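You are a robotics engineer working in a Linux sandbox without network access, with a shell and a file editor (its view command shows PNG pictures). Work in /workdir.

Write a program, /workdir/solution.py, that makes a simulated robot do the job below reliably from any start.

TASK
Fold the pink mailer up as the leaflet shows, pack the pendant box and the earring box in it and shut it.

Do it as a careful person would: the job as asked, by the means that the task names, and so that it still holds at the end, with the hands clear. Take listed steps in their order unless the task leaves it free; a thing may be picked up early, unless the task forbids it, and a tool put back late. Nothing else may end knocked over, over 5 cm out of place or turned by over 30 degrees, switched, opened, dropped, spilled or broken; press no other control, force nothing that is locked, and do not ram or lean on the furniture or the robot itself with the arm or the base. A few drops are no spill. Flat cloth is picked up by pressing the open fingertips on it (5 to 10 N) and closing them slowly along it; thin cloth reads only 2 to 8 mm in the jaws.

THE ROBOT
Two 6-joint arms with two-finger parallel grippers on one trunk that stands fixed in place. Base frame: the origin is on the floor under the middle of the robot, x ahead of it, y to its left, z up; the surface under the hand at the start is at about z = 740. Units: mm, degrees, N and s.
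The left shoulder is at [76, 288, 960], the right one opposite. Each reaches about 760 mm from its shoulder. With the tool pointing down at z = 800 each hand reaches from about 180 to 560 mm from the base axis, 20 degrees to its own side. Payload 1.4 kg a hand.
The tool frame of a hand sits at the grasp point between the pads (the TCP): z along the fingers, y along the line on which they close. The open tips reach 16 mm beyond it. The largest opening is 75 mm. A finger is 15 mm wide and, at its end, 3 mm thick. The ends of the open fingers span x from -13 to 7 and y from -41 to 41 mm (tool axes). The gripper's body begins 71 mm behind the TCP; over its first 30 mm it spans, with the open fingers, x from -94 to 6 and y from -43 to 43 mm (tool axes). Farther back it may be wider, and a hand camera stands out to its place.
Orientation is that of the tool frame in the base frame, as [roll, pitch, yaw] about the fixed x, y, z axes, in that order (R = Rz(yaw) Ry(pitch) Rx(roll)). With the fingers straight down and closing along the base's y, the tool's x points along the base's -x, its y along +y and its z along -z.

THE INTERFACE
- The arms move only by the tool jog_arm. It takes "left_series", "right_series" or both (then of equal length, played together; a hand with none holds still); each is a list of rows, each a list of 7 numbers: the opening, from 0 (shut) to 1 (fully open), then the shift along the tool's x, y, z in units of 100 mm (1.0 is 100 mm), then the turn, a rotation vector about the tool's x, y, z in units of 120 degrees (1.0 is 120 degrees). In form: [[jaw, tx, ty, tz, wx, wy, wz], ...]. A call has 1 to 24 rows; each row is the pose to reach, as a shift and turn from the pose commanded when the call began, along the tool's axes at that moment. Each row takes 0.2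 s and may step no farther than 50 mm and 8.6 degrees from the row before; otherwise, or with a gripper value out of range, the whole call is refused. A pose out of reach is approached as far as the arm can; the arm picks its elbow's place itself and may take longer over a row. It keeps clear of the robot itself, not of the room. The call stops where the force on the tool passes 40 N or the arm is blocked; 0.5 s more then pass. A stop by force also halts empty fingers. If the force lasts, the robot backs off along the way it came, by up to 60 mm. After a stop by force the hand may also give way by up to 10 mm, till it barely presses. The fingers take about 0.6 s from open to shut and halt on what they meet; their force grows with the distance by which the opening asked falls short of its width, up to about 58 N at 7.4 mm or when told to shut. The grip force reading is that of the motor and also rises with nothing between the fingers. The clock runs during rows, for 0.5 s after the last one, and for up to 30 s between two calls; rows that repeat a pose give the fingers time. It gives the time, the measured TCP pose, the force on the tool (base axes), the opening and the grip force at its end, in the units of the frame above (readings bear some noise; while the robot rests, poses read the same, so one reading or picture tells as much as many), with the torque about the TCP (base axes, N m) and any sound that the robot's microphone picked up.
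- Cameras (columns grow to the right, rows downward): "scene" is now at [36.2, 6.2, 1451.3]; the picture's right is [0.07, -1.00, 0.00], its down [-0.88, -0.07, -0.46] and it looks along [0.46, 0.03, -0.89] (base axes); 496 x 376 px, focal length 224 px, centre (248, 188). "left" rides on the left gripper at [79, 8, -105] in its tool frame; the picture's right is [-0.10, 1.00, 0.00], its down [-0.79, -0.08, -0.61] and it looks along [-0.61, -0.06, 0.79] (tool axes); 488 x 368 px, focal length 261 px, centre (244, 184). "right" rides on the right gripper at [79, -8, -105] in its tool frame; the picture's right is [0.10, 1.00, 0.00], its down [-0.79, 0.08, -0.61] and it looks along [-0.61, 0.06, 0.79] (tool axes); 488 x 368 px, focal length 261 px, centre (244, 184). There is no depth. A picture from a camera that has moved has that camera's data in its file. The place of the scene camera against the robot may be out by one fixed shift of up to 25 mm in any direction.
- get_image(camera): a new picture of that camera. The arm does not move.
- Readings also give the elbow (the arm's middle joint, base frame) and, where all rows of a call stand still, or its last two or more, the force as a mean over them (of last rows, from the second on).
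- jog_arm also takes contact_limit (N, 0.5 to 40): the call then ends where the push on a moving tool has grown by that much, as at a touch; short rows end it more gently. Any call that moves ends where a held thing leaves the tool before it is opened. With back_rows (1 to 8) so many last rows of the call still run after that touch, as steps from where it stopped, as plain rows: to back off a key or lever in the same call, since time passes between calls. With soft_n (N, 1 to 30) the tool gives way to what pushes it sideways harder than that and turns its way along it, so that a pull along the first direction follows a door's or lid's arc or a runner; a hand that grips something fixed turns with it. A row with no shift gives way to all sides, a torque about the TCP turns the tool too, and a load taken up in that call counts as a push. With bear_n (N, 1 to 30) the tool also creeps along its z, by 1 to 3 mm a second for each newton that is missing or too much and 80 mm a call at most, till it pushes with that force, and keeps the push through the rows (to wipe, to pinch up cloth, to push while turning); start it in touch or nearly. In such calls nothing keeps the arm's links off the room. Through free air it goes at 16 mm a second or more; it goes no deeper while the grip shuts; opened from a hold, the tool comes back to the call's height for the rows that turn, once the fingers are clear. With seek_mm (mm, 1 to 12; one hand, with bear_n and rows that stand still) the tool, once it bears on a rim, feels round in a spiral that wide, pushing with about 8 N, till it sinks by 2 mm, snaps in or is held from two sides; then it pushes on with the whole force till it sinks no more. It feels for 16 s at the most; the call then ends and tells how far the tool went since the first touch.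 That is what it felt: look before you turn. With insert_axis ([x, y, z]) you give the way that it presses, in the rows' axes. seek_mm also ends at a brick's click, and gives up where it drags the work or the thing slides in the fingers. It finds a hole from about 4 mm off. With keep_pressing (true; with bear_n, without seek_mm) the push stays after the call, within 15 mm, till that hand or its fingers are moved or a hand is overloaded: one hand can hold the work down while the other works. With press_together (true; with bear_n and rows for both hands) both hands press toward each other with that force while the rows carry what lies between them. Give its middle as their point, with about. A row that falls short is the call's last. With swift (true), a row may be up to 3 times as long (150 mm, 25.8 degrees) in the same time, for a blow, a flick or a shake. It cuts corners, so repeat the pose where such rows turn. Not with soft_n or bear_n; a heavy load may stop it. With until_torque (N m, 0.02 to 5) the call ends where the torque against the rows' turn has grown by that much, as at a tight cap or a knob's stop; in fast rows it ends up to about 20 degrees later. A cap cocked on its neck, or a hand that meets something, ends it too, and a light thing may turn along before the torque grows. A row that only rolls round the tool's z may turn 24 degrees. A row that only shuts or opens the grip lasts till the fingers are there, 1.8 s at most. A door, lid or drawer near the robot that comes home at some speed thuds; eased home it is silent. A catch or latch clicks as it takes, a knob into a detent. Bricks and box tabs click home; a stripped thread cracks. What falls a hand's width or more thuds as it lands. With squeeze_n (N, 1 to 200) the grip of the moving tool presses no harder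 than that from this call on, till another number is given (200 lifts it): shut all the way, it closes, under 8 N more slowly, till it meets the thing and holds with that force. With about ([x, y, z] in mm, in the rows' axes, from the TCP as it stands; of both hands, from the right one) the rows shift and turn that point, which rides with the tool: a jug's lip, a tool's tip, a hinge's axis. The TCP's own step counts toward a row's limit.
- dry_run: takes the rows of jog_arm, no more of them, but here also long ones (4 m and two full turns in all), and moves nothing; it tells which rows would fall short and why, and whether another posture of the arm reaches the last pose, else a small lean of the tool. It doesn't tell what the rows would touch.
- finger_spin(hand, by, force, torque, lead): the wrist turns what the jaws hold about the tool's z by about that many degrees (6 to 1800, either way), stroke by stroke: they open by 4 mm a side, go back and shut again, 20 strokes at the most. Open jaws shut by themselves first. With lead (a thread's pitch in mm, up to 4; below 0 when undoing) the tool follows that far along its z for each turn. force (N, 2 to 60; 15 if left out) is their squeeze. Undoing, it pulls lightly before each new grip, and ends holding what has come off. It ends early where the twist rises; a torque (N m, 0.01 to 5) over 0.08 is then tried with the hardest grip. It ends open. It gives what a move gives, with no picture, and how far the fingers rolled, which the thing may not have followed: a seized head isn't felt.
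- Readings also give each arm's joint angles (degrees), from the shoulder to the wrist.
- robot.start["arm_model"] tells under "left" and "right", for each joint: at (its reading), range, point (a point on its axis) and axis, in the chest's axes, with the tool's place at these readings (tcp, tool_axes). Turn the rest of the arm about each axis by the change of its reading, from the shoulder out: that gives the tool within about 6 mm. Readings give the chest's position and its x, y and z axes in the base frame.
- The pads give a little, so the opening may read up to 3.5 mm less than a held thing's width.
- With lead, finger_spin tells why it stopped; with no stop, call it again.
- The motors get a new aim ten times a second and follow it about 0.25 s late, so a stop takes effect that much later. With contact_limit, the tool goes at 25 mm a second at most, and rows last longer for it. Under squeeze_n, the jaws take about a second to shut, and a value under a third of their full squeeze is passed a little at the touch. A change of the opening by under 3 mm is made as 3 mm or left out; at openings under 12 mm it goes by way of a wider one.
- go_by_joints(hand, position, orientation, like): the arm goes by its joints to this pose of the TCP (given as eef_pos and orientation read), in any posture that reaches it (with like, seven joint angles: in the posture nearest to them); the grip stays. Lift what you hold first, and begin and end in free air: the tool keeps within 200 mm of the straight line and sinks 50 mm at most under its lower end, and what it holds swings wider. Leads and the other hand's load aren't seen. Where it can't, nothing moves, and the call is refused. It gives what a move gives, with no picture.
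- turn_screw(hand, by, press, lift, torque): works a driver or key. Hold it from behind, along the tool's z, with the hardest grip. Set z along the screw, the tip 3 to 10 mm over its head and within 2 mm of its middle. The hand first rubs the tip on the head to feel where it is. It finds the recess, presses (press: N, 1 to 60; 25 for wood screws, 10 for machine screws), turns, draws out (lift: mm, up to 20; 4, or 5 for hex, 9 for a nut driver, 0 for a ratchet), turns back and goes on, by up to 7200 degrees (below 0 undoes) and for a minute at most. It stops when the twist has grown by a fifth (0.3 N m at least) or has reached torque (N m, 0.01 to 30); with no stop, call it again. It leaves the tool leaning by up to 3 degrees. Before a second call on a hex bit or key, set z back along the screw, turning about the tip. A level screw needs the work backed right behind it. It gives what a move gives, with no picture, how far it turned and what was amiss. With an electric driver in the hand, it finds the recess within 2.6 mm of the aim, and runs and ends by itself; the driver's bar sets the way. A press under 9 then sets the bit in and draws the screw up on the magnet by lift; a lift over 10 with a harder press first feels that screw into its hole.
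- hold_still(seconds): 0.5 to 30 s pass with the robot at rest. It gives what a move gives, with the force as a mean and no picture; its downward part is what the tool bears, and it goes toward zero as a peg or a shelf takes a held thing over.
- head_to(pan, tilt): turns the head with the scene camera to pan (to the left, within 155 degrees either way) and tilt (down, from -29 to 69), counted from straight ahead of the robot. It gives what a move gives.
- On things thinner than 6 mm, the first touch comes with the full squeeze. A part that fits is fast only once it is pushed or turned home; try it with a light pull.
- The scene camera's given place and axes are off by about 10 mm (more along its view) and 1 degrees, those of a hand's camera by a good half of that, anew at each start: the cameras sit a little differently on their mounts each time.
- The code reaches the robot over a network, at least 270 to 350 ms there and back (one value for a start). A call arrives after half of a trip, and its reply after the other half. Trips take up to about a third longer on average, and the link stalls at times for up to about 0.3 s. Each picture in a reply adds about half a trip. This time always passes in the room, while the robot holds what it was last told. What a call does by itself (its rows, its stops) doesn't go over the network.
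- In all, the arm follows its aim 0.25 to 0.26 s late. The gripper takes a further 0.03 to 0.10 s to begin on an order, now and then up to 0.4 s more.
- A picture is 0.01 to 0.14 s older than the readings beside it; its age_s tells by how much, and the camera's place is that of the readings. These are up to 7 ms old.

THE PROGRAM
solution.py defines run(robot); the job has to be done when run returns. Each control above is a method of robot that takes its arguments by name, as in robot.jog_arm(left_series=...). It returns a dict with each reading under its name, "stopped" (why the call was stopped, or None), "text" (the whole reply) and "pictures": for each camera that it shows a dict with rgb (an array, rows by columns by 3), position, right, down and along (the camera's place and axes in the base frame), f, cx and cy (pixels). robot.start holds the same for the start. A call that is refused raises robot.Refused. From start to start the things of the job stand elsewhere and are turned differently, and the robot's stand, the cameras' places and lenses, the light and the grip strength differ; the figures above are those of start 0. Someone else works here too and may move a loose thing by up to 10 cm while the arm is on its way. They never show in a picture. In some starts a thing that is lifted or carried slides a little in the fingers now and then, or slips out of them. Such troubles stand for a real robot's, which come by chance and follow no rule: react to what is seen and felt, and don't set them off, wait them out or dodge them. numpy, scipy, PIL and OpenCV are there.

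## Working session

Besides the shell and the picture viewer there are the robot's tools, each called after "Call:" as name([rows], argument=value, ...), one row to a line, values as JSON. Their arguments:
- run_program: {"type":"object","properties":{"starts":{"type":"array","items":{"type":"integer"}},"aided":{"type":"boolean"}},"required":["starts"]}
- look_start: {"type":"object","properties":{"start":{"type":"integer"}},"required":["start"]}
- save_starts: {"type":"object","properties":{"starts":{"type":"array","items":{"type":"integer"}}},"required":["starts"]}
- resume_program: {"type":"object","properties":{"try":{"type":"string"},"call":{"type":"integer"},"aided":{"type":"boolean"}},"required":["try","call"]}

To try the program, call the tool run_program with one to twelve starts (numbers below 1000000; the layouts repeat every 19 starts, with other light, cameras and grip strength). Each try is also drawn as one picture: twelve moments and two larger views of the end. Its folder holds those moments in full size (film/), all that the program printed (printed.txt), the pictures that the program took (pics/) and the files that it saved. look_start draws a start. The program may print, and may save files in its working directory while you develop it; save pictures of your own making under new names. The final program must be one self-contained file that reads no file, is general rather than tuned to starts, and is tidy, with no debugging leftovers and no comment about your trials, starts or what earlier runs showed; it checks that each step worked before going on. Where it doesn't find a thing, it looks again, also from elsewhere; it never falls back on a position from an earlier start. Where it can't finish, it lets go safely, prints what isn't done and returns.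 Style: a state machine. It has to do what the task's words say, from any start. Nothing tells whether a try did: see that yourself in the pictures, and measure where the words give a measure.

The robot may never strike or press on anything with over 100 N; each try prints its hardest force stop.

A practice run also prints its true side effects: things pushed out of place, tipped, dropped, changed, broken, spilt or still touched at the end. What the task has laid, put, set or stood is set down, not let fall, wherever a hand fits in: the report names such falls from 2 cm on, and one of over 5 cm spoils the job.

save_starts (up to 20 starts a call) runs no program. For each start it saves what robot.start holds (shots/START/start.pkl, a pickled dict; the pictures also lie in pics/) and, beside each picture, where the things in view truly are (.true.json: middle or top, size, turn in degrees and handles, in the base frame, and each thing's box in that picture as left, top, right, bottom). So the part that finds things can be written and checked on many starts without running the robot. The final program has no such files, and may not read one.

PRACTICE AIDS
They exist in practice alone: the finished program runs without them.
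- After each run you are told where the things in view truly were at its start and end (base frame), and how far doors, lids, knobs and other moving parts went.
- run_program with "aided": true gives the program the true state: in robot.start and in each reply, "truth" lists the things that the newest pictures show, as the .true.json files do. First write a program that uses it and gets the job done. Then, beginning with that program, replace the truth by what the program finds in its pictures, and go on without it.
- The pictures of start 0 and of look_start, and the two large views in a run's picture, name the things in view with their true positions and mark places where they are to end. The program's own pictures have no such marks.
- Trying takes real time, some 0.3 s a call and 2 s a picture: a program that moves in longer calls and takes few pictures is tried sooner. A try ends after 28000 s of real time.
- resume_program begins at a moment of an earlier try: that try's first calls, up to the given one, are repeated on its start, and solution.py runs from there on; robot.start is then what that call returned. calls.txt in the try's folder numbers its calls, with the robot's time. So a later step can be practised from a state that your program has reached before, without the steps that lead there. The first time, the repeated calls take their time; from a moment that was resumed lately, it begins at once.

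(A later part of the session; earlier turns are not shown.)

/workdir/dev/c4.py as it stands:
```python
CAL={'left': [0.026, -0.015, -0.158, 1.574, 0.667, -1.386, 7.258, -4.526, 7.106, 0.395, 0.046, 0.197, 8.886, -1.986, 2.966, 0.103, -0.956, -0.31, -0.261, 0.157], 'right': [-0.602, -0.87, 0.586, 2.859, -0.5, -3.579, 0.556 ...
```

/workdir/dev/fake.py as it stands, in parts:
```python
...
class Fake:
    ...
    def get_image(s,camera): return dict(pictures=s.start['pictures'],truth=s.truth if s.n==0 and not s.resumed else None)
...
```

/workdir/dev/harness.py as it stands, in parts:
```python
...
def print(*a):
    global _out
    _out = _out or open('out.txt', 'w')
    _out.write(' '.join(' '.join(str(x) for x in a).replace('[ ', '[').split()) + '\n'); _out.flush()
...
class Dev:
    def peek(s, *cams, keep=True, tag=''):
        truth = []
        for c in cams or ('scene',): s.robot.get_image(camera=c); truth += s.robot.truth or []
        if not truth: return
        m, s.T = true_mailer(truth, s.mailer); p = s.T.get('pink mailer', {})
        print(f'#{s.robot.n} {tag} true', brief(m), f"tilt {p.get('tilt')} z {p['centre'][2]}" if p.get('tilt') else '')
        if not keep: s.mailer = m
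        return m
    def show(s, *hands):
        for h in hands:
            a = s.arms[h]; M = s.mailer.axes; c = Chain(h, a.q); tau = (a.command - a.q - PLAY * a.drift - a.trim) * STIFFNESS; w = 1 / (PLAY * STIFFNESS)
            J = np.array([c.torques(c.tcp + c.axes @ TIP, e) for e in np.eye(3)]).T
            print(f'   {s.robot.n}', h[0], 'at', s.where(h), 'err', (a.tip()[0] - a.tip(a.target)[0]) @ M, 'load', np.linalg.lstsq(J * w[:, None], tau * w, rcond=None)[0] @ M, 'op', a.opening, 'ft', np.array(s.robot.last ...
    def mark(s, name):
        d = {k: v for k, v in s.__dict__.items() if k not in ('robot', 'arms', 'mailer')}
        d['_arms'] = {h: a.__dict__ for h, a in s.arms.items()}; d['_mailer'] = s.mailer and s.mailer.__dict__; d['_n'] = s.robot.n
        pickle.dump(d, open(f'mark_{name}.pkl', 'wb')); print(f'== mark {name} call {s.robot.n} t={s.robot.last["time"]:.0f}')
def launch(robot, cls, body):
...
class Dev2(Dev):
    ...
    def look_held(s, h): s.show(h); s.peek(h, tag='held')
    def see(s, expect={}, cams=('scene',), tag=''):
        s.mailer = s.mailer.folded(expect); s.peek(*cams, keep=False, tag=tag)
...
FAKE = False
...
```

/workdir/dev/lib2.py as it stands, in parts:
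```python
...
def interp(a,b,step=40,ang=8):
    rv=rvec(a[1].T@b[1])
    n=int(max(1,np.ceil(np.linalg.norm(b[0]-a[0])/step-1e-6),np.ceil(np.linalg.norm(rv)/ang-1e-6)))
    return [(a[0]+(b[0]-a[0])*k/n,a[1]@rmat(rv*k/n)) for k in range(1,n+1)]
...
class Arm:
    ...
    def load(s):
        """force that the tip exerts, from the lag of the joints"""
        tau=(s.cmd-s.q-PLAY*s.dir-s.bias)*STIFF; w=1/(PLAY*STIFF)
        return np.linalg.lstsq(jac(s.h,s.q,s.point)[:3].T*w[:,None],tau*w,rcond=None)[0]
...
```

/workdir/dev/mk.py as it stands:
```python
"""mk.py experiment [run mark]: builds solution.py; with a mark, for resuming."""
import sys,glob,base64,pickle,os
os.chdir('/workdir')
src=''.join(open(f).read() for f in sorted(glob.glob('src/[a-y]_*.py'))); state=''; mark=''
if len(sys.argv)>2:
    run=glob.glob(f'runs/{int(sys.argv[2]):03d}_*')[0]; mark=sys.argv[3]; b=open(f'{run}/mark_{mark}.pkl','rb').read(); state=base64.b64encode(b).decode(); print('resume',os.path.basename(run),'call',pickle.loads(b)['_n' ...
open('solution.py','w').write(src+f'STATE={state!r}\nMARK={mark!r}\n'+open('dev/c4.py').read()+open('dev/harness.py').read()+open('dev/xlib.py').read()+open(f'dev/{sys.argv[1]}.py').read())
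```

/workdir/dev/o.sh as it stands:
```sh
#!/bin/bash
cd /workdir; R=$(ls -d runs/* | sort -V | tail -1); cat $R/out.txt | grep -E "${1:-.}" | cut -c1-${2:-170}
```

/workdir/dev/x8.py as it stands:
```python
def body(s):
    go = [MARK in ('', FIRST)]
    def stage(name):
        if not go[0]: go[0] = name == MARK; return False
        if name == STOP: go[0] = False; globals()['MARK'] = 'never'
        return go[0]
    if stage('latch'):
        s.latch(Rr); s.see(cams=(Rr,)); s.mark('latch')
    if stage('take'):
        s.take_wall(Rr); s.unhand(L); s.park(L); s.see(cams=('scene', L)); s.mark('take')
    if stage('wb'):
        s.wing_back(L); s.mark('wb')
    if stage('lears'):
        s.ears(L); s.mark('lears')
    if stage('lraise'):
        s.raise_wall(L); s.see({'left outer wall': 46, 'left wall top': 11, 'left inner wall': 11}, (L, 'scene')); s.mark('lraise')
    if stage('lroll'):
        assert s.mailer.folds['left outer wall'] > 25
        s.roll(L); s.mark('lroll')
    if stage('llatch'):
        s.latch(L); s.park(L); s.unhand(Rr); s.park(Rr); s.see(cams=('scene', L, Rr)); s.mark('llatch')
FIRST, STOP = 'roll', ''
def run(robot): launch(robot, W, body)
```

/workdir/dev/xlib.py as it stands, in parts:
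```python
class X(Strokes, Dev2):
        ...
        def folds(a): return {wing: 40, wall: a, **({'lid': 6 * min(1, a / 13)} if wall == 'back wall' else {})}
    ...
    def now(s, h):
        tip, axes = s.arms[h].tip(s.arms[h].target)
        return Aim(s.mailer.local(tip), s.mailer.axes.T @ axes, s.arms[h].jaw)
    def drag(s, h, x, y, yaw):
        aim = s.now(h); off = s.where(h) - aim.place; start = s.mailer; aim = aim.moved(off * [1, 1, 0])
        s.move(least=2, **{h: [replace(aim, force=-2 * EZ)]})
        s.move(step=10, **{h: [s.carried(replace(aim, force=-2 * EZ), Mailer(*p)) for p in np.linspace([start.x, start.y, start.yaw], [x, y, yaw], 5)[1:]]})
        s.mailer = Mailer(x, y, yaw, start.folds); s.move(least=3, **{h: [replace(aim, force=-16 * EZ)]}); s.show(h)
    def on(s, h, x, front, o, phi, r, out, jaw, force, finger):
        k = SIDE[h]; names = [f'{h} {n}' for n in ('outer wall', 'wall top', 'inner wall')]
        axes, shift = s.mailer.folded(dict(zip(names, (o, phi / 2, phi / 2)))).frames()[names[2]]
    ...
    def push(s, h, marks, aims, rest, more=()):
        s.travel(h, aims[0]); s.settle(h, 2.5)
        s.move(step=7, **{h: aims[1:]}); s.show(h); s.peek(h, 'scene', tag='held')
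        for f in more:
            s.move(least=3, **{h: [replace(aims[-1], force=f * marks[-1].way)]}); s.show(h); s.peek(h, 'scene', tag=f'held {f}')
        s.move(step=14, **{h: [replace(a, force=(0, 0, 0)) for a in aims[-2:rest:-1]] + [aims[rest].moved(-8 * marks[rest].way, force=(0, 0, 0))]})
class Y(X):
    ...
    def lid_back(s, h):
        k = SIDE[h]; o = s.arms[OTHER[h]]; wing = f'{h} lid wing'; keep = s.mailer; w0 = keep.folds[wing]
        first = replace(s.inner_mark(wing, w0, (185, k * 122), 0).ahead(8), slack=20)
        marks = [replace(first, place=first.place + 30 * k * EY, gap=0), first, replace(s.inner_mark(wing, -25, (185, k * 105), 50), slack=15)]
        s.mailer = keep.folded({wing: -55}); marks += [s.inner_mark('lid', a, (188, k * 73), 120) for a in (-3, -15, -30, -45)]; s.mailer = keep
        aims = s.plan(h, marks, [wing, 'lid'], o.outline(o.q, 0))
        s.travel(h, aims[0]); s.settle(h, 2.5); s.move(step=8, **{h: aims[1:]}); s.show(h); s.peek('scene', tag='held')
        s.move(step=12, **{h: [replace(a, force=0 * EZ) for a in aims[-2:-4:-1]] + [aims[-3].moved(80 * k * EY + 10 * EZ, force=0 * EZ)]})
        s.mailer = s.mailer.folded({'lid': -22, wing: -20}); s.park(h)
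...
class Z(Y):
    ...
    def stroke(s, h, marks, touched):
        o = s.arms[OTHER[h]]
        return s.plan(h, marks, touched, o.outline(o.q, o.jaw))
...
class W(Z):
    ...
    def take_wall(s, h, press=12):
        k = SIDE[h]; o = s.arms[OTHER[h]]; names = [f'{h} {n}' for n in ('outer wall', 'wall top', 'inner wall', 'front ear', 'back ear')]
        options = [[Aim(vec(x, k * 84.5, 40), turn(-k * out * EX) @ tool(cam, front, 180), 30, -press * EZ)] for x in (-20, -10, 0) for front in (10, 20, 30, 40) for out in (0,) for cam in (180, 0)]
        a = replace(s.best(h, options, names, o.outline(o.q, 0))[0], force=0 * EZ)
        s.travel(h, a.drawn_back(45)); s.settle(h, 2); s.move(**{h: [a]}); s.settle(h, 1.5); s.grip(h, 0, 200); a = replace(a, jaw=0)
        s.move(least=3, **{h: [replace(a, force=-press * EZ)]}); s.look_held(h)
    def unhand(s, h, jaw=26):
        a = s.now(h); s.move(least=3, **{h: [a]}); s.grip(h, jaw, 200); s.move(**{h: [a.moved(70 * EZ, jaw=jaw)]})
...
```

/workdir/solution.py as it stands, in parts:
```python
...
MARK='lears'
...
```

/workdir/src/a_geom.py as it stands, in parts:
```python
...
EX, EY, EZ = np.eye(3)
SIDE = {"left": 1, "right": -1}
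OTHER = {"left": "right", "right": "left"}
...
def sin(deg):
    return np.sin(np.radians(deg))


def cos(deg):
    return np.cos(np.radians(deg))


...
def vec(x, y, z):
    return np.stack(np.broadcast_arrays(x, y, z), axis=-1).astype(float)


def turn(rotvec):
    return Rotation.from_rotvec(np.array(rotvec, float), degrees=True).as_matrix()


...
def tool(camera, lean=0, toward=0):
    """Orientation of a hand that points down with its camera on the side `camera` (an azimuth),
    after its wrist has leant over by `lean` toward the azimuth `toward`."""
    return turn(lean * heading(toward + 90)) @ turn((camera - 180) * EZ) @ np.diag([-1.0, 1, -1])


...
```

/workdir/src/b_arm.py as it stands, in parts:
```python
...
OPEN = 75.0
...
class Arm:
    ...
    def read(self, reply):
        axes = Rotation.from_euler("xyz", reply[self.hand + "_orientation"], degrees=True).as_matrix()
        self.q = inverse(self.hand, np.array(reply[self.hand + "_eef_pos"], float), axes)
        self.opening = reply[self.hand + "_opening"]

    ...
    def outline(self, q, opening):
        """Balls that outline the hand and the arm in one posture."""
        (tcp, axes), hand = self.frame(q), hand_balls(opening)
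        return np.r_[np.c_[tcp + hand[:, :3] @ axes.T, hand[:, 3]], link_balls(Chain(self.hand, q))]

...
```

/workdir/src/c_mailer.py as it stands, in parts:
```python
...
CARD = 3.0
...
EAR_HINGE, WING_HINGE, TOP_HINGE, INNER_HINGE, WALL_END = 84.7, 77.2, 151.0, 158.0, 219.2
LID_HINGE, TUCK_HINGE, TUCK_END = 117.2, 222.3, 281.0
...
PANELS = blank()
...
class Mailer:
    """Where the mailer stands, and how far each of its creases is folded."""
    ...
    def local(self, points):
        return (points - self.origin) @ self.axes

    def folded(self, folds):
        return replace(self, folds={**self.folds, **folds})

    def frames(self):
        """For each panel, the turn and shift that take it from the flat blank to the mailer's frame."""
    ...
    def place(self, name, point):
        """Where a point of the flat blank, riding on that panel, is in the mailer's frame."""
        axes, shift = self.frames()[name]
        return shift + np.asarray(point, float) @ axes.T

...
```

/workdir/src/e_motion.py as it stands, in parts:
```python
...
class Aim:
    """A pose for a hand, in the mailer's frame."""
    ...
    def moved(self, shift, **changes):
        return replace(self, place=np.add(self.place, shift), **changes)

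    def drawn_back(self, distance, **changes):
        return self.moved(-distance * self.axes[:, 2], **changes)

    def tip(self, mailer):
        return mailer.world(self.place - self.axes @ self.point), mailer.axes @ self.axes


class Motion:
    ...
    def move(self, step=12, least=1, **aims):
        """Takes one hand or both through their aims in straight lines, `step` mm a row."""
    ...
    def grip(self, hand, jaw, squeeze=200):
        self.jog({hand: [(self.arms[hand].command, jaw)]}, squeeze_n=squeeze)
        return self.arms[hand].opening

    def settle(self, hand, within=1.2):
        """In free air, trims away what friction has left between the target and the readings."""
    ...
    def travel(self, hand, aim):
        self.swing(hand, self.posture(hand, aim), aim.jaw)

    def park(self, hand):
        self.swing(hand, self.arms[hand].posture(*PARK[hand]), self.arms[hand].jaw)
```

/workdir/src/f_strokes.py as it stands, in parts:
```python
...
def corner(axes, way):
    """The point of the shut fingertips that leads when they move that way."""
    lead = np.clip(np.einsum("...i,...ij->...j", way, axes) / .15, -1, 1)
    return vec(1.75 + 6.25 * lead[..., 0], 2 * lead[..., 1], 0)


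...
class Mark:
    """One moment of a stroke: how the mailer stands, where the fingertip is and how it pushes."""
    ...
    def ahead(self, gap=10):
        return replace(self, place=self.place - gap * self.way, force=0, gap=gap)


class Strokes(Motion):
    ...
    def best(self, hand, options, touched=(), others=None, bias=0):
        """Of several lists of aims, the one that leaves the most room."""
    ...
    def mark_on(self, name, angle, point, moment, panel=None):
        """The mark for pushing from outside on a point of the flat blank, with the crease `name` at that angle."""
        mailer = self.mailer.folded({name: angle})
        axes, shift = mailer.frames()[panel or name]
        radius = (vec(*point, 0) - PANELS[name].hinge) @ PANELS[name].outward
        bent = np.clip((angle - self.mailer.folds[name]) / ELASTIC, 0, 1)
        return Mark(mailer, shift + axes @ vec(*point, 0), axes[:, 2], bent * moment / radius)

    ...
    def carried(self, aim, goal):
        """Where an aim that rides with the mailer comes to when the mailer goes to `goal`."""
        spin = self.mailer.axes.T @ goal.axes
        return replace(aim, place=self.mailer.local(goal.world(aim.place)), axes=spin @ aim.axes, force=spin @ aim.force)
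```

```bash
cd /workdir && python3 - <<'E'
s=open('dev/x8.py').read()
s=s.replace("""    if stage('lraise'):
""","""    if stage('p3'):
        s.drag(Rr, 380, 130, 0); s.see({}, (Rr, 'scene')); s.mark('p3')
    if stage('lraise'):
""")
open('dev/x8.py','w').write(s)
s=open('dev/xlib.py').read()
s+='''    def drag(s, h, x, y, yaw):
        if s.arms[OTHER[h]].tip()[0][2] < 930: s.park(OTHER[h])
        aim = s.now(h); start = s.mailer
        s.move(least=3, **{h: [aim, aim.moved(10 * EZ)]})
        s.move(step=12, **{h: [s.carried(aim.moved(10 * EZ), Mailer(*p)) for p in np.linspace([start.x, start.y, start.yaw], [x, y, yaw], 5)[1:]]})
        s.mailer = Mailer(x, y, yaw, start.folds); s.move(least=3, **{h: [aim, replace(aim, force=-12 * EZ)]}); s.show(h)
'''
open('dev/xlib.py','w').write(s)
E
python3 dev/mk.py x8 57 lears && python3 dev/fake.py | tail -8;  cut -c1-220 /tmp/out.txt | grep -v "^[0-9]" | head -20
```

```text
resume 057_start4 call 260
fake end 28 calls 68 s
== mark p3 call 266 t=11
plan l cost 0.7 c180 l52 t90 c188 l47 t117 c189 l43 t141 c188 l40 t145 | jm 20@0 table 30@1 body 40@7 card 31@7 arm 54@7 [-10. 232. 8.]
== mark lraise call 280 t=29
plan l cost 21.7 c185 l36 t149 c184 l33 t156 c180 l30 t180 | jm 31@7 table 76@7 body 39@4 card 5@6 arm 38@4 [-10. 169.9 75.7]
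== mark lroll call 287 t=42
[]
== mark llatch call 306 t=68
```

Call:
resume_program(try="057_start4", call=260, aided=true)

```text
start 4: the program ran to its end; ended at 686 s after 47 calls; force stops 0; side effects: none; picture: runs/058_start4/film.png
truly, at the start (base frame, mm): pink mailer middle [424.0, -25.0, 741.0], turned -105.0 degrees; pendant box middle [517.0, -282.0, 757.0], turned -56.0 degrees; pink mailer inside top [428.0, -26.0, 743.0], turned -105.0 degrees; earring box middle [430.0, -341.0, 757.0], turned -56.0 degrees; pink mailer left inner wall middle [472.0, 158.0, 741.0], turned to 0.0 degrees (shut 90.0, open 0.0); pink mailer left front ear middle [370.0, 101.0, 741.0], turned to -0.0 degrees (shut 90.0, open 0.0); pink mailer left wall top middle [463.0, 125.0, 741.0], turned to 0.0 degrees (shut 90.0, open 0.0); pink mailer left outer wall middle [454.0, 91.0, 741.0], turned to -0.0 degrees (shut 90.0, open 0.0); order board middle [476.0, -310.0, 744.0], turned -56.0 degrees; pink mailer right inner wall middle [376.0, -208.0, 741.0], turned to 0.0 degrees (shut 90.0, open 0.0); pink mailer right wall top middle [384.0, -175.0, 741.0], turned to 0.0 degrees (shut 90.0, open 0.0); pink mailer front wall middle [341.0, -3.0, 741.0], turned to 0.0 degrees (shut 90.0, open 0.0)
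truly, at the end (base frame, mm): pink mailer middle [380.0, 130.0, 741.0], turned -90.0 degrees; pendant box middle [517.0, -282.0, 757.0], turned -56.0 degrees; pink mailer inside top [384.0, 130.0, 743.0], turned -90.0 degrees; earring box middle [430.0, -341.0, 757.0], turned -56.0 degrees; pink mailer left lid wing middle [437.0, 230.0, 857.0], turned to -2.7 degrees (shut 90.0, open 0.0); pink mailer left wall top middle [380.0, 216.0, 805.0], turned to 87.6 degrees (shut 90.0, open 0.0); pink mailer left outer wall middle [380.0, 219.0, 773.0], turned to 89.6 degrees (shut 90.0, open 0.0); pink mailer left inner wall middle [380.0, 212.0, 774.0], turned to 91.7 degrees (shut 90.0, open 0.0); order board middle [476.0, -310.0, 744.0], turned -56.0 degrees; pink mailer tuck flap middle [438.0, 130.0, 937.0], turned to 0.2 degrees (shut 90.0, open 0.0); pink mailer lid middle [436.0, 130.0, 857.0], turned to -0.9 degrees (shut 90.0, open 0.0); pink mailer front wall middle [325.0, 130.0, 773.0], turned to 89.3 degrees (shut 90.0, open 0.0); pink mailer back wall middle [434.0, 130.0, 773.0], turned to 89.3 degrees (shut 90.0, open 0.0); pink mailer right wall top middle [380.0, 45.0, 805.0], turned to 87.4 degrees (shut 90.0, open 0.0); pink mailer right lid wing middle [436.0, 30.0, 857.0], turned to 0.2 degrees (shut 90.0, open 0.0); pink mailer right outer wall middle [380.0, 42.0, 773.0], turned to 89.6 degrees (shut 90.0, open 0.0)
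truly, parts that move: pink mailer left inner wall turns from 90 (shut) to 0 (open) degrees: 0 at the start, 0 to 108.3 on the way, 91.7 at the end; pink mailer left front ear turns from 90 (shut) to 0 (open) degrees: -0 at the start, -0.9 to 170.6 on the way, 89.5 at the end; pink mailer left wall top turns from 90 (shut) to 0 (open) degrees: 0 at the start, 0 to 98.9 on the way, 87.6 at the end; pink mailer left outer wall turns from 90 (shut) to 0 (open) degrees: -0 at the start, -0 to 90.4 on the way, 89.6 at the end; pink mailer right inner wall turns from 90 (shut) to 0 (open) degrees: 0 at the start, 0 to 108.7 on the way, 92 at the end; pink mailer right wall top turns from 90 (shut) to 0 (open) degrees: 0 at the start, 0 to 98 on the way, 87.4 at the end; pink mailer front wall turns from 90 (shut) to 0 (open) degrees: 0 at the start, 0 to 89.3 on the way, 89.3 at the end; pink mailer right front ear turns from 90 (shut) to 0 (open) degrees: 89.5 at the start, 89.3 to 89.6 on the way, 89.5 at the end
```

```bash
cd /workdir && dev/o.sh "^[^p]" 200
```

```text
264 r at [-11.7 -82.1 41.3] err [-4.9 -1.8 -3.4] load [ 0.2 -0.2 -12.8] op 8.8 ft [1. 3. 12.]
#266 true 379.1 129.6 0.1 fw=89 bw=88 lfe=94 lbe=91 lw=-3 rfe=90 rbe=85 row=90 rwt=87 riw=93
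== mark p3 call 266 t=611
270 r at [-9.6 -83.2 63.1] err [0.6 0.7 1.2] load [0.3 0.2 -0.5] op 8.8 ft [1. 1. -1.]
#271 lifted true 381.2 131.9 -0.2 fw=89 bw=88 lfe=94 lbe=91 lw=-3 rfe=90 rbe=90 row=90 rwt=87 riw=93
272 l at [-7.7 190.3 25.3] err [0.3 -0.1 -0. ] load [-0.1 0.1 0.2] op 43.9 ft [2. 1. -1.]
#273 held true 381.4 131.9 -0.2 fw=89 bw=88 lfe=94 lbe=91 lw=-3 rfe=90 rbe=90 row=90 rwt=87 riw=93
274 r at [-10. -81.1 41.2] err [-3.9 -1.1 -3.4] load [ 0.1 -0.2 -12.5] op 8.8 ft [0. 2. 12.]
#276 true 380.5 129.9 -0.4 fw=89 bw=88 lfe=94 lbe=91 lw=-3 low=6 lwt=3 liw=2 rfe=90 rbe=90 row=90 rwt=87 riw=93
277 l at [-9. 43.3 100.3] err [-1. 4.9 -3.6] load [-0.5 -1.2 0.1] op 26.2 ft [-1. 2. 3.]
#278 held true 380.5 130.1 -0.4 fw=89 bw=88 lfe=94 lbe=91 lw=-3 low=90 lwt=43 liw=13 rfe=90 rbe=90 row=90 rwt=88 riw=93
#281 true 380.5 129.9 -0.4 fw=89 bw=88 lfe=94 lbe=91 lw=-3 low=46 lwt=19 rfe=90 rbe=90 row=90 rwt=88 riw=93
== mark lraise call 281 t=634
283 l at [-9.1 81.7 70.5] err [-1.7 4.1 -2. ] load [-1. -0.1 -0.2] op 74.1 ft [-1. 2. 3.]
#284 held true 380.5 129.9 -0.4 fw=89 bw=88 lfe=94 lbe=91 lw=-3 low=90 lwt=80 liw=12 rfe=90 rbe=90 row=90 rwt=88 riw=93
285 l at [-6.5 81.4 35.6] err [1.9 -3.1 2.6] load [0.6 0.5 -1.7] op 70.4 ft [-1. -0. 2.]
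#286 held true 380.5 129.9 -0.4 fw=89 bw=88 lfe=93 lbe=91 lw=-3 low=90 lwt=99 liw=33 rfe=90 rbe=90 row=90 rwt=88 riw=93
287 l at [-6.2 81.1 34.8] err [2.1 -3.4 1.9] load [0.1 0.4 -1.1] op 20.7 ft [0. -0. 3.]
#288 held true 380.6 129.9 -0.5 fw=89 bw=88 lfe=91 lbe=90 lw=-3 low=90 lwt=98 liw=61 rfe=90 rbe=90 row=90 rwt=88 riw=93
== mark lroll call 288 t=653
291 l at [-12.1 85.6 9. ] err [-5.1 1.5 -3.8] load [-1.1 0.2 -0.2] op 11.6 ft [2. -1. 0.]
#292 held true 380.3 130.4 -0.4 fw=87 bw=88 lfe=90 lbe=90 lw=-3 low=90 lwt=74 liw=106 rfe=90 rbe=90 row=90 rwt=88 riw=93
296 l at [4.5 85.2 71.8] err [-8. 2.2 -2.9] load [ 1.5 -0.1 -14.2] op 2.4 ft [-2. 0. 16.]
#297 held true 379.8 130.4 0.0 fw=89 bw=89 lfe=90 lbe=90 lw=-3 low=90 lwt=87 liw=92 rfe=90 rbe=90 row=90 rwt=88 riw=93
[]
298 l at [7.4 83.9 86. ] err [0.5 -0.6 0.1] load [0.2 0.1 -0.2] op 2.4 ft [2. -0. -1.]
#299 held true 379.8 130.4 0.0 fw=89 bw=89 lfe=90 lbe=90 lw=-3 low=90 lwt=88 liw=92 rfe=90 rbe=90 row=90 rwt=88 riw=93
#307 true 379.8 130.3 -0.1 fw=89 bw=89 lfe=90 lbe=90 lw=-3 low=90 lwt=88 liw=92 rfe=90 rbe=90 row=90 rwt=87 riw=93
== mark llatch call 307 t=684
```

View /workdir/runs/058_start4/film.png

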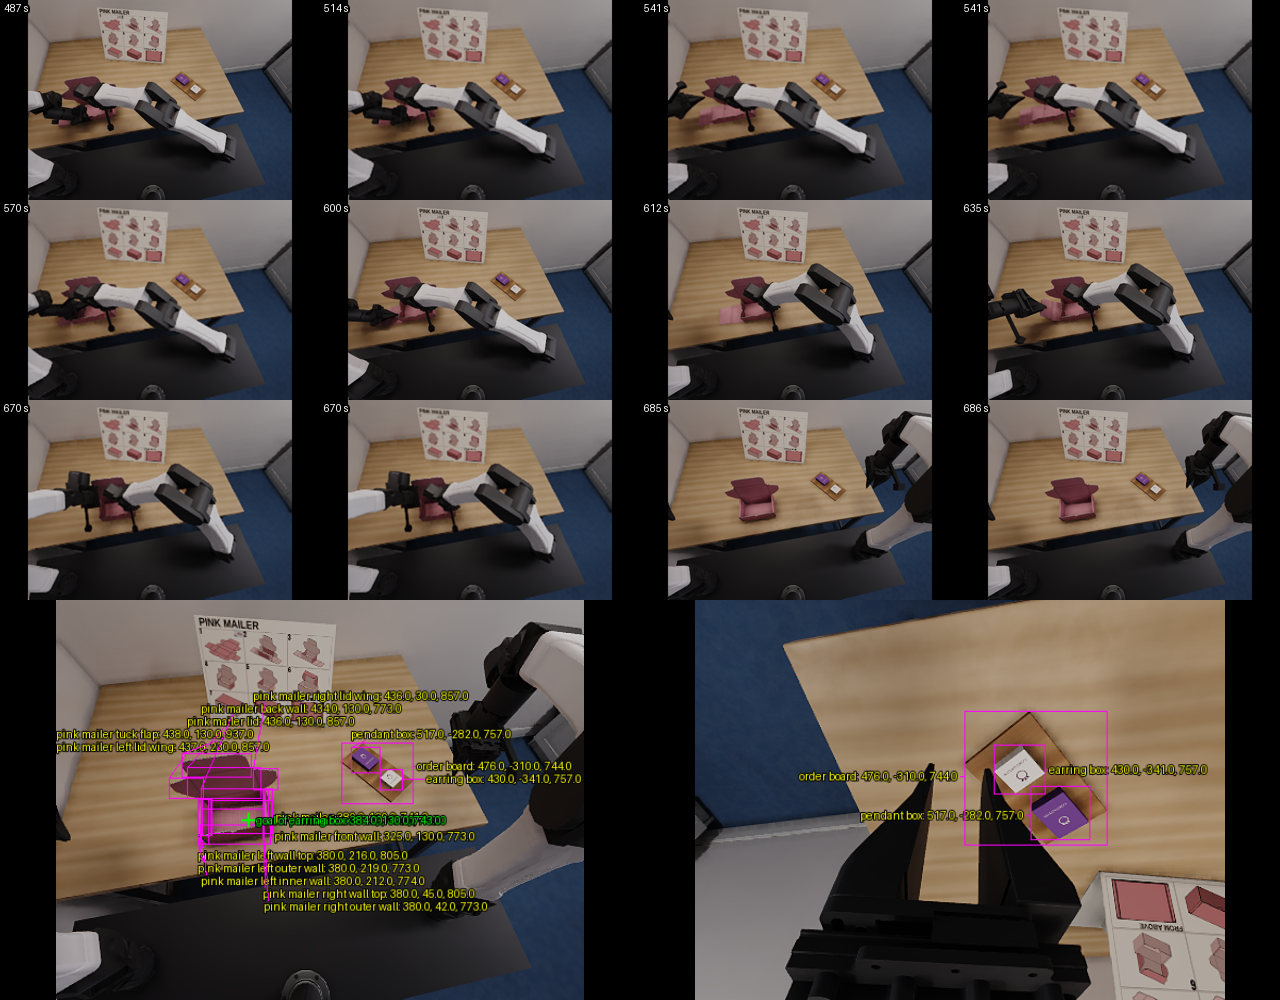

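```bash
cd /workdir && python3 -c "
import json
for t in json.load(open('shots/4/pics/000_scene.true.json'))['things']:
    if 'mailer ' not in t['name'] or 'inside' in t['name']: print(t)
"; grep -il "click" runs/05[5-8]*/* 2>/dev/null
```

```text
{'name': 'pink mailer', 'centre': [424.0, -25.0, 741.0], 'size': [176.0, 108.0, 3.0], 'yaw': -105.0, 'tilt': 0, 'foot_top_z': [740.0, 743.0], 'box': [190, 170, 249, 205]}
{'name': 'pendant box', 'centre': [517.0, -282.0, 757.0], 'size': [52.0, 76.0, 18.0], 'yaw': -56.0, 'tilt': 0, 'foot_top_z': [748.0, 766.0], 'box': [277, 138, 304, 162]}
{'name': 'pink mailer inside', 'top': [428.0, -26.0, 743.0], 'size': [132.0, 81.0], 'yaw': -105.0}
{'name': 'earring box', 'centre': [430.0, -341.0, 757.0], 'size': [48.0, 48.0, 18.0], 'yaw': -56.0, 'tilt': 0, 'foot_top_z': [748.0, 766.0], 'box': [304, 159, 325, 178]}
{'name': 'order board', 'centre': [476.0, -310.0, 744.0], 'size': [110.0, 210.0, 8.0], 'yaw': -56.0, 'tilt': 0, 'foot_top_z': [740.0, 748.0], 'box': [268, 134, 335, 191]}
```

```bash
cd /workdir && cat >> dev/xlib.py <<'E'
    def pack(s, h, name, y):
        s.robot.get_image(camera='scene'); t = next(t for t in s.robot.truth if t['name'] == name); w = t['size'][0]
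        centre = s.mailer.local(vec(*t['centre'][:2], t['centre'][2] - 9)); options = []
        for quarter, lean in itertools.product(range(0, 4, 1 if w == t['size'][1] else 2), (26, 32, 38)):
            axes = tool(180, lean, 180); spin = turn((t['yaw'] + 90 + 90 * quarter - s.mailer.yaw) * EZ); point = corner(axes, -EZ) * EX
            put = Aim(vec(2, y, CARD + 3.5), axes, w + 6, point=point)
            options.append([Aim(centre + spin @ vec(-5, 0, 3.5), spin @ axes, OPEN, point=point), put.moved((-6, 0, 80)), put.moved(-5 * EX)])
        take, over, put = s.best(h, options)
        s.travel(h, take.moved(50 * EZ)); s.move(**{h: [take.moved(22 * EZ)]}); s.settle(h, 1.5); s.move(step=6, **{h: [take]}); s.settle(h, 1.5)
        print('grip', s.grip(h, 0, 20)); s.show(h)
        s.move(step=8, **{h: [take.moved(40 * EZ, jaw=0)]})
        s.travel(h, over.moved(15 * EZ, jaw=0)); s.settle(h, 1.5); s.show(h)
        s.move(step=8, **{h: [put.moved(8 * EZ, jaw=0)]}); s.settle(h, 1.5); s.move(least=3, **{h: [replace(put, jaw=0, force=-2 * EZ)]}); s.show(h)
        s.grip(h, put.jaw + 2, 200); s.move(step=8, **{h: [replace(over, jaw=put.jaw + 2)]}); s.see({}, (h, 'scene')); t = s.T[name]; print(name, s.mailer.local(np.array(t['centre'])), t['yaw'], t['tilt'])
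    def wing(s, h, squeeze=20):
        k = SIDE[h]; name = f'{h} lid wing'; o = s.arms[OTHER[h]]; options = []; w0 = s.mailer.folds[name]
        for lean, skew in itertools.product((46, 54, 62), (0,)):
            axes = tool(-90 * k, lean, 90 * k); front = -np.sign(axes[0, 1]); aims = []
            for a, jaw, f in ((w0 - 28, 74, 0), (w0, 74, 0), (30, 74, 1.8), (60, 74, 1.9), (85, 74, 2), (105, 74, 2.1), (125, 66, 2.2)):
                m = s.mark_on(name, a, (166, k * (WING_HINGE + 38)), 0)
                aims.append(Aim(m.place, axes, jaw, f * m.way, vec(2, front * (jaw / 2 + np.interp(a, [0, 60, 110], [6, 2, 0])), 0)))
            aims.append(Aim(s.mailer.place('lid', (168, k * 44, 4)), axes, 50, point=vec(2, 0, 0)))
            options.append(aims)
        aims = s.best(h, options, [name, 'lid'], o.outline(o.q, o.jaw))
        s.travel(h, aims[0]); s.settle(h, 2.5); s.move(step=7, **{h: aims[1:5]}); s.look_held(h); s.move(step=7, **{h: aims[5:]}); s.look_held(h)
        s.grip(h, 0, squeeze); s.look_held(h); return aims
    def leave_wing(s, h, aims):
        k = SIDE[h]; s.move(least=2, **{h: [replace(aims[-1], jaw=0)]}); s.grip(h, 66, 200)
        s.move(step=8, **{h: [replace(a, force=0 * EZ) for a in aims[-2:-5:-1]] + [aims[-4].drawn_back(50, force=0 * EZ)]}); s.see({f'{h} lid wing': 92}, (h, 'scene'))
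    def tuck(s, h, most=108):
        k = SIDE[h]; marks = [s.mark_on('tuck flap', a, (262, k * 35), 115) for a in (0, *np.linspace(15, most, 6))]; marks[0] = marks[0].ahead()
        aims = s.stroke(h, marks, ['tuck flap']); s.push(h, marks, aims, 2); s.see({'tuck flap': 58}, (h, 'scene'))
    def rim(s, h, press=12):
        k = SIDE[h]; options = []
        for lean, cam in itertools.product((32, 40, 48), (90, -90)):
            options.append([Aim(vec(-5, k * 89, 66), tool(cam, lean, 90 * k), 50, -press * EZ, vec(2, 0, 0))])
        swept = np.concatenate([s.mailer.folded({'lid': a}).outline(['lid', 'tuck flap']) for a in (0, 25, 50)])
        a = replace(s.best(h, options, [n for n in PANELS if n.startswith(h) and 'wing' not in n], swept - [0, 0, 0, 40])[0], force=0 * EZ)
        s.travel(h, a.moved((0, 15 * k, 25))); s.move(**{h: [a.moved(8 * EZ)]}); s.settle(h, 1.5); s.move(least=3, **{h: [replace(a, force=-f * EZ) for f in (3, press)]}); s.show(h); return a
    def shut(s, h, r=32):
        k = SIDE[h]; l0, t0 = s.mailer.folds['lid'], s.mailer.folds['tuck flap']; marks = []
        for l, t in ((l0, t0), (l0 + 10, t0 + 14), (25, 92), (38, 108), (50, 118), (60, 118), (68, 114), (74, 108)):
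            m = s.mailer.folded({'lid': l, 'tuck flap': t}); axes, shift = m.frames()['tuck flap']
            normal = 115 / r * np.interp(t, [t0, 108], [.3, 1]) * (t > t0); along = (125 * min(1, (l - l0) / 13) - normal * (r + 105 * cos(t))) / (105 * sin(t))
            marks.append(Mark(m, shift + axes @ vec(TUCK_HINGE + r, k * 22, 0), axes[:, 2], normal)); marks[-1].along = along * axes[:, 0]
        along = [m.along for m in marks]; marks[0] = marks[0].ahead()
        aims = [replace(a, force=a.force + t) for a, t in zip(s.stroke(h, marks, ['tuck flap', 'lid', 'front wall']), along)]
        s.travel(h, aims[0]); s.settle(h, 2.5); s.move(step=6, **{h: aims[1:4]}); s.look_held(h); s.move(step=6, **{h: aims[4:5]}); s.look_held(h); s.move(step=6, **{h: aims[5:]}); s.look_held(h); s.peek('scene')
        s.move(step=6, **{h: [aims[-1].moved(-20 * EX, force=0 * EZ)]}); s.see({'lid': 68, 'tuck flap': 105}, (h, 'scene'))
    def press_lid(s, h):
        k = SIDE[h]; l0 = s.mailer.folds['lid']
        marks = [s.mark_on('lid', a, (205, k * 10), 0) for a in (l0, (l0 + 90) / 2, 91)]; marks = [marks[0].ahead(12), replace(marks[1], force=3), replace(marks[2], force=8)]
        aims = s.stroke(h, marks, ['lid', 'tuck flap']); s.push(h, marks, aims, 0); s.see({'lid': 88}, (h, 'scene'))
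E
cat > dev/x9.py <<'E'
def body(s):
    go = [MARK in ('', FIRST)]
    def stage(name):
        if not go[0]: go[0] = name == MARK; return False
        if name == STOP: go[0] = False; globals()['MARK'] = 'never'
        return go[0]
    if stage('pack'):
        if FAKE: s.robot.r.resumed = False; s.robot.r.get_image = lambda camera: dict(pictures=s.robot.r.start['pictures'], truth=[t for t in s.robot.r.truth if 'mailer' not in t['name']])
        s.pack(Rr, 'pendant box', 29); s.pack(Rr, 'earring box', -34); s.mark('pack')
    if stage('lwing'):
        s.take_wall(Rr); a = s.wing(L); s.kept = [x.__dict__ for x in a]; s.see({'left lid wing': 172}, (L,)); s.mark('lwing')
    if stage('rwing'):
        s.unhand(Rr); a = s.wing(Rr); s.leave_wing(Rr, a); s.mark('rwing')
    if stage('tuck'):
        s.tuck(Rr); s.park(Rr); s.leave_wing(L, [Aim(**x) for x in s.kept]); s.mark('tuck')
    if stage('shut'):
        s.rim(L); s.shut(Rr); s.mark('shut')
    if stage('press'):
        s.press_lid(Rr); s.park(Rr); s.unhand(L, 50); s.park(L); s.see(); s.mark('press')
FIRST, STOP = 'llatch', ''
def run(robot): launch(robot, W, body)
E
python3 dev/mk.py x9 58 llatch && python3 dev/fake.py | tail -8;  cut -c1-220 /tmp/out.txt | grep -v "^[0-9#]" | head -30
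```

```text
resume 058_start4 call 307
FAILED                     ~~~~~~^^^^
  File "solution.py", line 1197, in wing
    aims = s.best(h, options, [name, 'lid'], o.outline(o.q, o.jaw))
  File "solution.py", line 666, in best
    raise Trouble(f"the {hand} hand has no room for its stroke")
sol.Trouble: the right hand has no room for its stroke

fake end 35 calls 86 s
plan r cost 14.2 c214 l32 t214 | jm 25@1 table 49@2 body 48@1 card 10@2 arm 114@1 [133.9 -414.9 11.5]
grip 0
pendant box [138. -412.1 17. ] -56.0 0
plan r cost 20.7 c214 l32 t214 | jm 46@0 table 49@2 body 49@1 card 10@2 arm 158@1 [ 47. -474. 11.5]
grip 0
earring box [ 51.1 -471.2 17. ] -56.0 0
== mark pack call 337 t=63
plan r cost 2.5 c180 l30 t180 | jm 63@0 table 83@0 body 40@0 card 22@0 arm 201@0 [-10. -84.5 40. ]
plan l cost 12.2 c270 l46 t90 | jm 22@0 table 106@0 body 109@0 card 2@7 arm 65@7 [76.8 109.1 112.9]
== mark lwing call 350 t=81
plan r cost inf c90 l46 t270 | jm -17@7 table 106@0 body 119@0 card 2@7 arm 58@7 [ 75.2 -110.1 112.9]
opt [-3 -3 -5 -8 -11 -13 -15 -17] [31 39 100 8 51 135] c90 l46 t270
opt [-5 -5 -7 -11 -14 -16 -18 -20] [30 40 105 -4 45 138] c90 l54 t270
opt [-10 -10 -12 -16 -19 -22 -24 -26] [29 43 109 -19 39 144] c90 l62 t270
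Traceback (most recent call last): File "solution.py", line 902, in launch try: body(job) ~~~~^^^^^ File "solution.py", line 1239, in body s.unhand(Rr); a = s.wing(Rr); s.leave_wing(Rr, a); s.mark('rwing') ~~~~~~^^^^ Fil
```

```bash
cd /workdir && python3 - <<'E'
s=open('dev/xlib.py').read()
s=s.replace("""for lean, skew in itertools.product((46, 54, 62), (0,)):
            axes = tool(-90 * k, lean, 90 * k);""","""for lean, cam in itertools.product((46, 54, 62, 70), (90, -90)):
            axes = tool(cam, lean, 90 * k);""")
open('dev/xlib.py','w').write(s)
E
python3 dev/mk.py x9 58 llatch && python3 dev/fake.py | tail -8;  cut -c1-220 /tmp/out.txt | grep -v "^[0-9#]" | tail -n +8 | head -30
```

```text
resume 058_start4 call 307
fake end 70 calls 182 s
plan r cost 2.5 c180 l30 t180 | jm 63@0 table 83@0 body 40@0 card 22@0 arm 201@0 [-10. -84.5 40. ]
plan l cost 12.0 c90 l54 t90 | jm 14@1 table 97@0 body 120@0 card 5@7 arm 80@7 [76.8 109.1 112.9]
== mark lwing call 351 t=83
plan r cost 11.0 c270 l54 t270 | jm 40@0 table 97@0 body 125@0 card 5@7 arm 79@7 [ 75.2 -110.1 112.9]
== mark rwing call 367 t=108
plan r cost 0.2 c285 l64 t280 | jm 31@0 table 124@6 body 132@0 card 23@6 arm 69@6 back [2 1 0 0 0 0 0]
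== mark tuck call 380 t=128
plan l cost 1.7 c270 l48 t90 | jm 41@0 table 54@0 body 107@0 card 38@0 arm 521@0 [-5. 89. 66.]
plan r cost 1.5 c270 l46 t240 c270 l36 t240 | jm 66@7 table 100@7 body 45@7 card 18@3 arm 62@4 back [0 0 0 0 0 0 0 9]
== mark shut call 396 t=157
plan r cost 0.1 c180 l12 t200 | jm 23@0 table 125@2 body 55@2 card 45@2 arm 69@2 back [0 0 0]
== mark press call 410 t=182
```

Call:
resume_program(try="058_start4", call=307, aided=true)

```text
start 4: the program ran to its end; ended at 923 s after 113 calls; force stops 0; side effects: none; picture: runs/059_start4/film.png
truly, at the start (base frame, mm): pink mailer middle [424.0, -25.0, 741.0], turned -105.0 degrees; pendant box middle [517.0, -282.0, 757.0], turned -56.0 degrees; pink mailer inside top [428.0, -26.0, 743.0], turned -105.0 degrees; earring box middle [430.0, -341.0, 757.0], turned -56.0 degrees; pink mailer left inner wall middle [472.0, 158.0, 741.0], turned to 0.0 degrees (shut 90.0, open 0.0); pink mailer left front ear middle [370.0, 101.0, 741.0], turned to -0.0 degrees (shut 90.0, open 0.0); pink mailer left wall top middle [463.0, 125.0, 741.0], turned to 0.0 degrees (shut 90.0, open 0.0); pink mailer left outer wall middle [454.0, 91.0, 741.0], turned to -0.0 degrees (shut 90.0, open 0.0); order board middle [476.0, -310.0, 744.0], turned -56.0 degrees; pink mailer right inner wall middle [376.0, -208.0, 741.0], turned to 0.0 degrees (shut 90.0, open 0.0); pink mailer right wall top middle [384.0, -175.0, 741.0], turned to 0.0 degrees (shut 90.0, open 0.0); pink mailer front wall middle [341.0, -3.0, 741.0], turned to 0.0 degrees (shut 90.0, open 0.0)
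truly, at the end (base frame, mm): pink mailer middle [374.0, 111.0, 741.0], turned -86.0 degrees; pendant box middle [372.0, 142.0, 752.0], turned -88.0 degrees; earring box middle [375.0, 78.0, 752.0], turned -87.0 degrees; pink mailer left wall top middle [368.0, 196.0, 805.0], turned to 87.8 degrees (shut 90.0, open 0.0); pink mailer left lid wing middle [366.0, 183.0, 816.0], turned to 103.1 degrees (shut 90.0, open 0.0); pink mailer left outer wall middle [368.0, 200.0, 773.0], turned to 89.6 degrees (shut 90.0, open 0.0); pink mailer left inner wall middle [369.0, 193.0, 774.0], turned to 91.6 degrees (shut 90.0, open 0.0); order board middle [476.0, -310.0, 744.0], turned -56.0 degrees; pink mailer tuck flap middle [319.0, 107.0, 881.0], turned to 0.1 degrees (shut 90.0, open 0.0); pink mailer lid middle [384.0, 112.0, 835.0], turned to 54.0 degrees (shut 90.0, open 0.0); pink mailer front wall middle [320.0, 108.0, 773.0], turned to 89.6 degrees (shut 90.0, open 0.0); pink mailer back wall middle [428.0, 115.0, 773.0], turned to 90.9 degrees (shut 90.0, open 0.0); pink mailer right wall top middle [380.0, 26.0, 805.0], turned to 87.9 degrees (shut 90.0, open 0.0); pink mailer right inner wall middle [380.0, 30.0, 774.0], turned to 91.5 degrees (shut 90.0, open 0.0); pink mailer right front ear middle [350.0, 24.0, 772.0], turned to 89.5 degrees (shut 90.0, open 0.0); pink mailer right outer wall middle [380.0, 23.0, 773.0], turned to 89.6 degrees (shut 90.0, open 0.0)
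truly, parts that move: pink mailer left inner wall turns from 90 (shut) to 0 (open) degrees: 0 at the start, 0 to 108.3 on the way, 91.6 at the end; pink mailer left front ear turns from 90 (shut) to 0 (open) degrees: -0 at the start, -0 to 94.2 on the way, 89.5 at the end; pink mailer left wall top turns from 90 (shut) to 0 (open) degrees: 0 at the start, 0 to 98.9 on the way, 87.8 at the end; pink mailer left outer wall turns from 90 (shut) to 0 (open) degrees: -0 at the start, -0 to 90.4 on the way, 89.6 at the end; pink mailer right inner wall turns from 90 (shut) to 0 (open) degrees: 0 at the start, 0 to 93.2 on the way, 91.5 at the end; pink mailer right wall top turns from 90 (shut) to 0 (open) degrees: 0 at the start, 0 to 88.3 on the way, 87.9 at the end; pink mailer front wall turns from 90 (shut) to 0 (open) degrees: 0 at the start, 0 to 89.6 on the way, 89.6 at the end; pink mailer right front ear turns from 90 (shut) to 0 (open) degrees: 89.5 at the start, 89.5 to 90 on the way, 89.5 at the end
```

```bash
cd /workdir && dev/o.sh "^[^p]|^pend" 400 | sed -E 's/ (lfe|lbe|low|lwt|liw|rfe|rbe|row|rwt|riw)=[0-9]+//g'
```

```text
grip 51.0
313 r at [137.9 -411. 14.7] err [-1.4 0.1 -1. ] load [0.4 -0. -0.8] op 51.0 ft [-1. -0. 1.]
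316 r at [ 1.5 29.1 104.9] err [-1.2 0.2 -0.8] load [0.2 -0.1 0.3] op 51.0 ft [-4. -6. -1.]
320 r at [2.3 26.6 10.7] err [-2. -3.1 -1. ] load [0.1 0.1 -2. ] op 51.0 ft [1. 3. 3.]
#324 true 379.0 134.0 0.2 fw=89 bw=89 lw=-3
pendant box [-1.9 22. 12. ] -90.0 0
grip 46.9
332 r at [ 50.5 -473.9 13.9] err [-0.1 0.2 -1.8] load [-1.1 -0.2 1.7] op 46.9 ft [2. -1. 1.]
339 r at [ 2.7 -35.5 105. ] err [0. -1.4 -0.7] load [-0.1 0.2 0.1] op 46.9 ft [-5. -7. -1.]
341 r at [ 1.6 -36.3 9.6] err [-2.8 -2.9 -2. ] load [0.4 0.2 -2.1] op 46.9 ft [-0. 1. 3.]
#345 true 374.8 125.8 3.3 fw=89 bw=89 lw=-3
earring box [-1.7 -31.8 12. ] -88.0 0
== mark pack call 345 t=766
349 r at [-8.2 -80.3 41.5] err [-2.6 0.5 -3.3] load [-0.2 -0.5 -11.9] op 8.8 ft [1. 2. 13.]
#350 held true 375.0 126.9 3.3 fw=89 bw=89 lw=-3
353 l at [61.2 85. 115.6] err [4.9 3.3 0.2] load [-0.8 -3.2 -0.6] op 73.8 ft [2. 4. -1.]
#354 held true 374.1 126.3 3.6 fw=89 bw=91 L=3 lw=81 tilt 1 z 743.0
355 l at [50.3 46.3 114.3] err [-2.9 3.5 -2.8] load [0.1 -0.9 0.1] op 49.6 ft [4. 4. 0.]
#356 held true 374.3 126.5 3.6 fw=89 bw=89 L=-2 lw=139 tilt 1 z 742.0
357 l at [51.8 44.6 115.5] err [-1.5 1.8 -1.6] load [-0.3 -0. 0.7] op 6.8 ft [-0. 0. -1.]
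#358 held true 374.2 126.0 3.6 fw=89 bw=90 lw=172 tilt 1 z 742.0
#359 true 374.2 126.0 3.6 fw=90 bw=90 lw=172 tilt 1 z 742.0
== mark lwing call 359 t=794
365 r at [53.3 -80.7 116. ] err [-1.4 1. 1.5] load [-0.1 1.5 0.5] op 72.8 ft [6. -0. -1.]
#366 held true 370.3 124.8 4.4 fw=90 bw=90 lw=172 rw=91
367 r at [51.8 -46.6 115. ] err [0.1 -3.7 -2.1] load [0. 0.8 0.1] op 50.0 ft [1. -1. 0.]
#368 held true 376.0 123.7 6.2 fw=90 bw=90 lw=172 rw=139
369 r at [53.6 -44.5 114.8] err [1.9 -1.7 -2.2] load [-0.2 0.2 0.7] op 7.1 ft [-1. -2. 1.]
#370 held true 375.0 124.8 5.1 fw=90 bw=90 lw=172 rw=172
#375 true 375.3 124.5 5.5 fw=90 bw=90 lw=172 rw=97
== mark rwing call 375 t=825
377 r at [46.7 -33.6 186.7] err [34.1 -2.3 18.7] load [-2.7 1.6 -5.2] op 0.0 ft [5. -1. 7.]
#379 held true 366.5 123.5 1.6 fw=90 bw=90 tf=7 lw=172 rw=97
#382 true 368.8 118.8 3.4 fw=90 bw=90 tf=4 lw=172 rw=97 tilt 1 z 743.0
#388 true 374.8 113.0 4.2 fw=90 bw=90 lw=104 rw=96
== mark tuck call 388 t=851
393 l at [-4.5 90.7 64.5] err [-0.7 2.8 -5.6] load [-0.2 0.2 -11.8] op 49.6 ft [-1. 0. 14.]
396 r at [-24.5 -19.8 121. ] err [13.9 -2.4 -1.8] load [-0.2 0.1 -1.8] op 0.0 ft [0. -2. 2.]
#397 held true 374.9 112.8 4.2 fw=90 bw=90 L=55 lw=103 rw=96
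398 r at [-26.2 -19.2 104.1] err [17.6 -1.7 2.9] load [0.2 0.1 -2.2] op 0.0 ft [3. 5. 4.]
#399 held true 374.9 112.8 4.2 fw=90 bw=90 L=65 lw=103 rw=96
400 r at [-33.3 -18.5 69.5] err [30.3 -0.5 8.6] load [-0.7 0.6 -1.2] op 0.0 ft [-2. -3. 1.]
#401 held true 374.9 112.7 4.2 fw=90 bw=90 L=86 lw=103 rw=96
#402 true 375.0 112.7 4.1 fw=90 bw=91 L=86 lw=103 rw=96
#405 true 374.5 112.2 3.8 fw=90 bw=91 L=88 lw=103 rw=96
== mark shut call 405 t=892
409 r at [-28.8 -11. 69.9] err [-1.8 -0.1 2.7] load [ 1.2 0.4 -10.3] op 0.0 ft [-1. -0. 12.]
#411 held true 374.6 112.2 3.9 fw=90 bw=91 L=88 lw=103 rw=96
#414 true 374.6 112.1 3.9 fw=90 bw=91 L=77 lw=103 rw=96
#420 true 374.3 111.3 3.9 fw=90 bw=91 L=54 lw=103 rw=96
== mark press call 420 t=922
```

```bash
cd /workdir && python3 - <<'E'
s=open('dev/xlib.py').read()
s=s.replace("""itertools.product((46, 54, 62, 70), (90, -90)):
            axes = tool(cam,""","""itertools.product((46, 54, 62, 70), (-90,)):
            axes = tool(cam,""")
open('dev/xlib.py','w').write(s)
E
python3 dev/mk.py x9 59 pack && python3 dev/fake.py | tail -8;  cut -c1-220 /tmp/out.txt | grep -v "^[0-9#]" | head -30
```

```text
resume 059_start4 call 345
fake end 45 calls 112 s
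plan r cost 2.3 c180 l30 t180 | jm 66@0 table 83@0 body 40@0 card 21@0 arm 210@0 [-10. -84.5 40. ]
plan l cost 12.4 c270 l46 t90 | jm 29@0 table 106@0 body 117@0 card 2@7 arm 64@7 [76.5 109.1 113.1]
== mark lwing call 358 t=18
plan r cost 11.1 c270 l54 t270 | jm 39@0 table 97@0 body 121@0 card 5@7 arm 77@7 [ 74.8 -110.1 113.1]
== mark rwing call 374 t=43
plan r cost 0.1 c285 l64 t280 | jm 29@0 table 124@6 body 129@0 card 23@6 arm 79@6 back [2 0 0 0 0 0 0]
== mark tuck call 388 t=64
plan l cost 1.8 c270 l48 t90 | jm 40@0 table 54@0 body 86@0 card 38@0 arm 510@0 [-5. 89. 66.]
plan r cost 1.5 c270 l55 t240 c270 l36 t240 | jm 63@7 table 100@7 body 44@7 card 17@3 arm 62@4 back [0 0 0 0 0 0 0 9]
== mark shut call 403 t=87
plan r cost 0.1 c180 l12 t200 | jm 26@0 table 125@2 body 50@2 card 45@2 arm 69@2 back [0 0 0]
== mark press call 417 t=112
```

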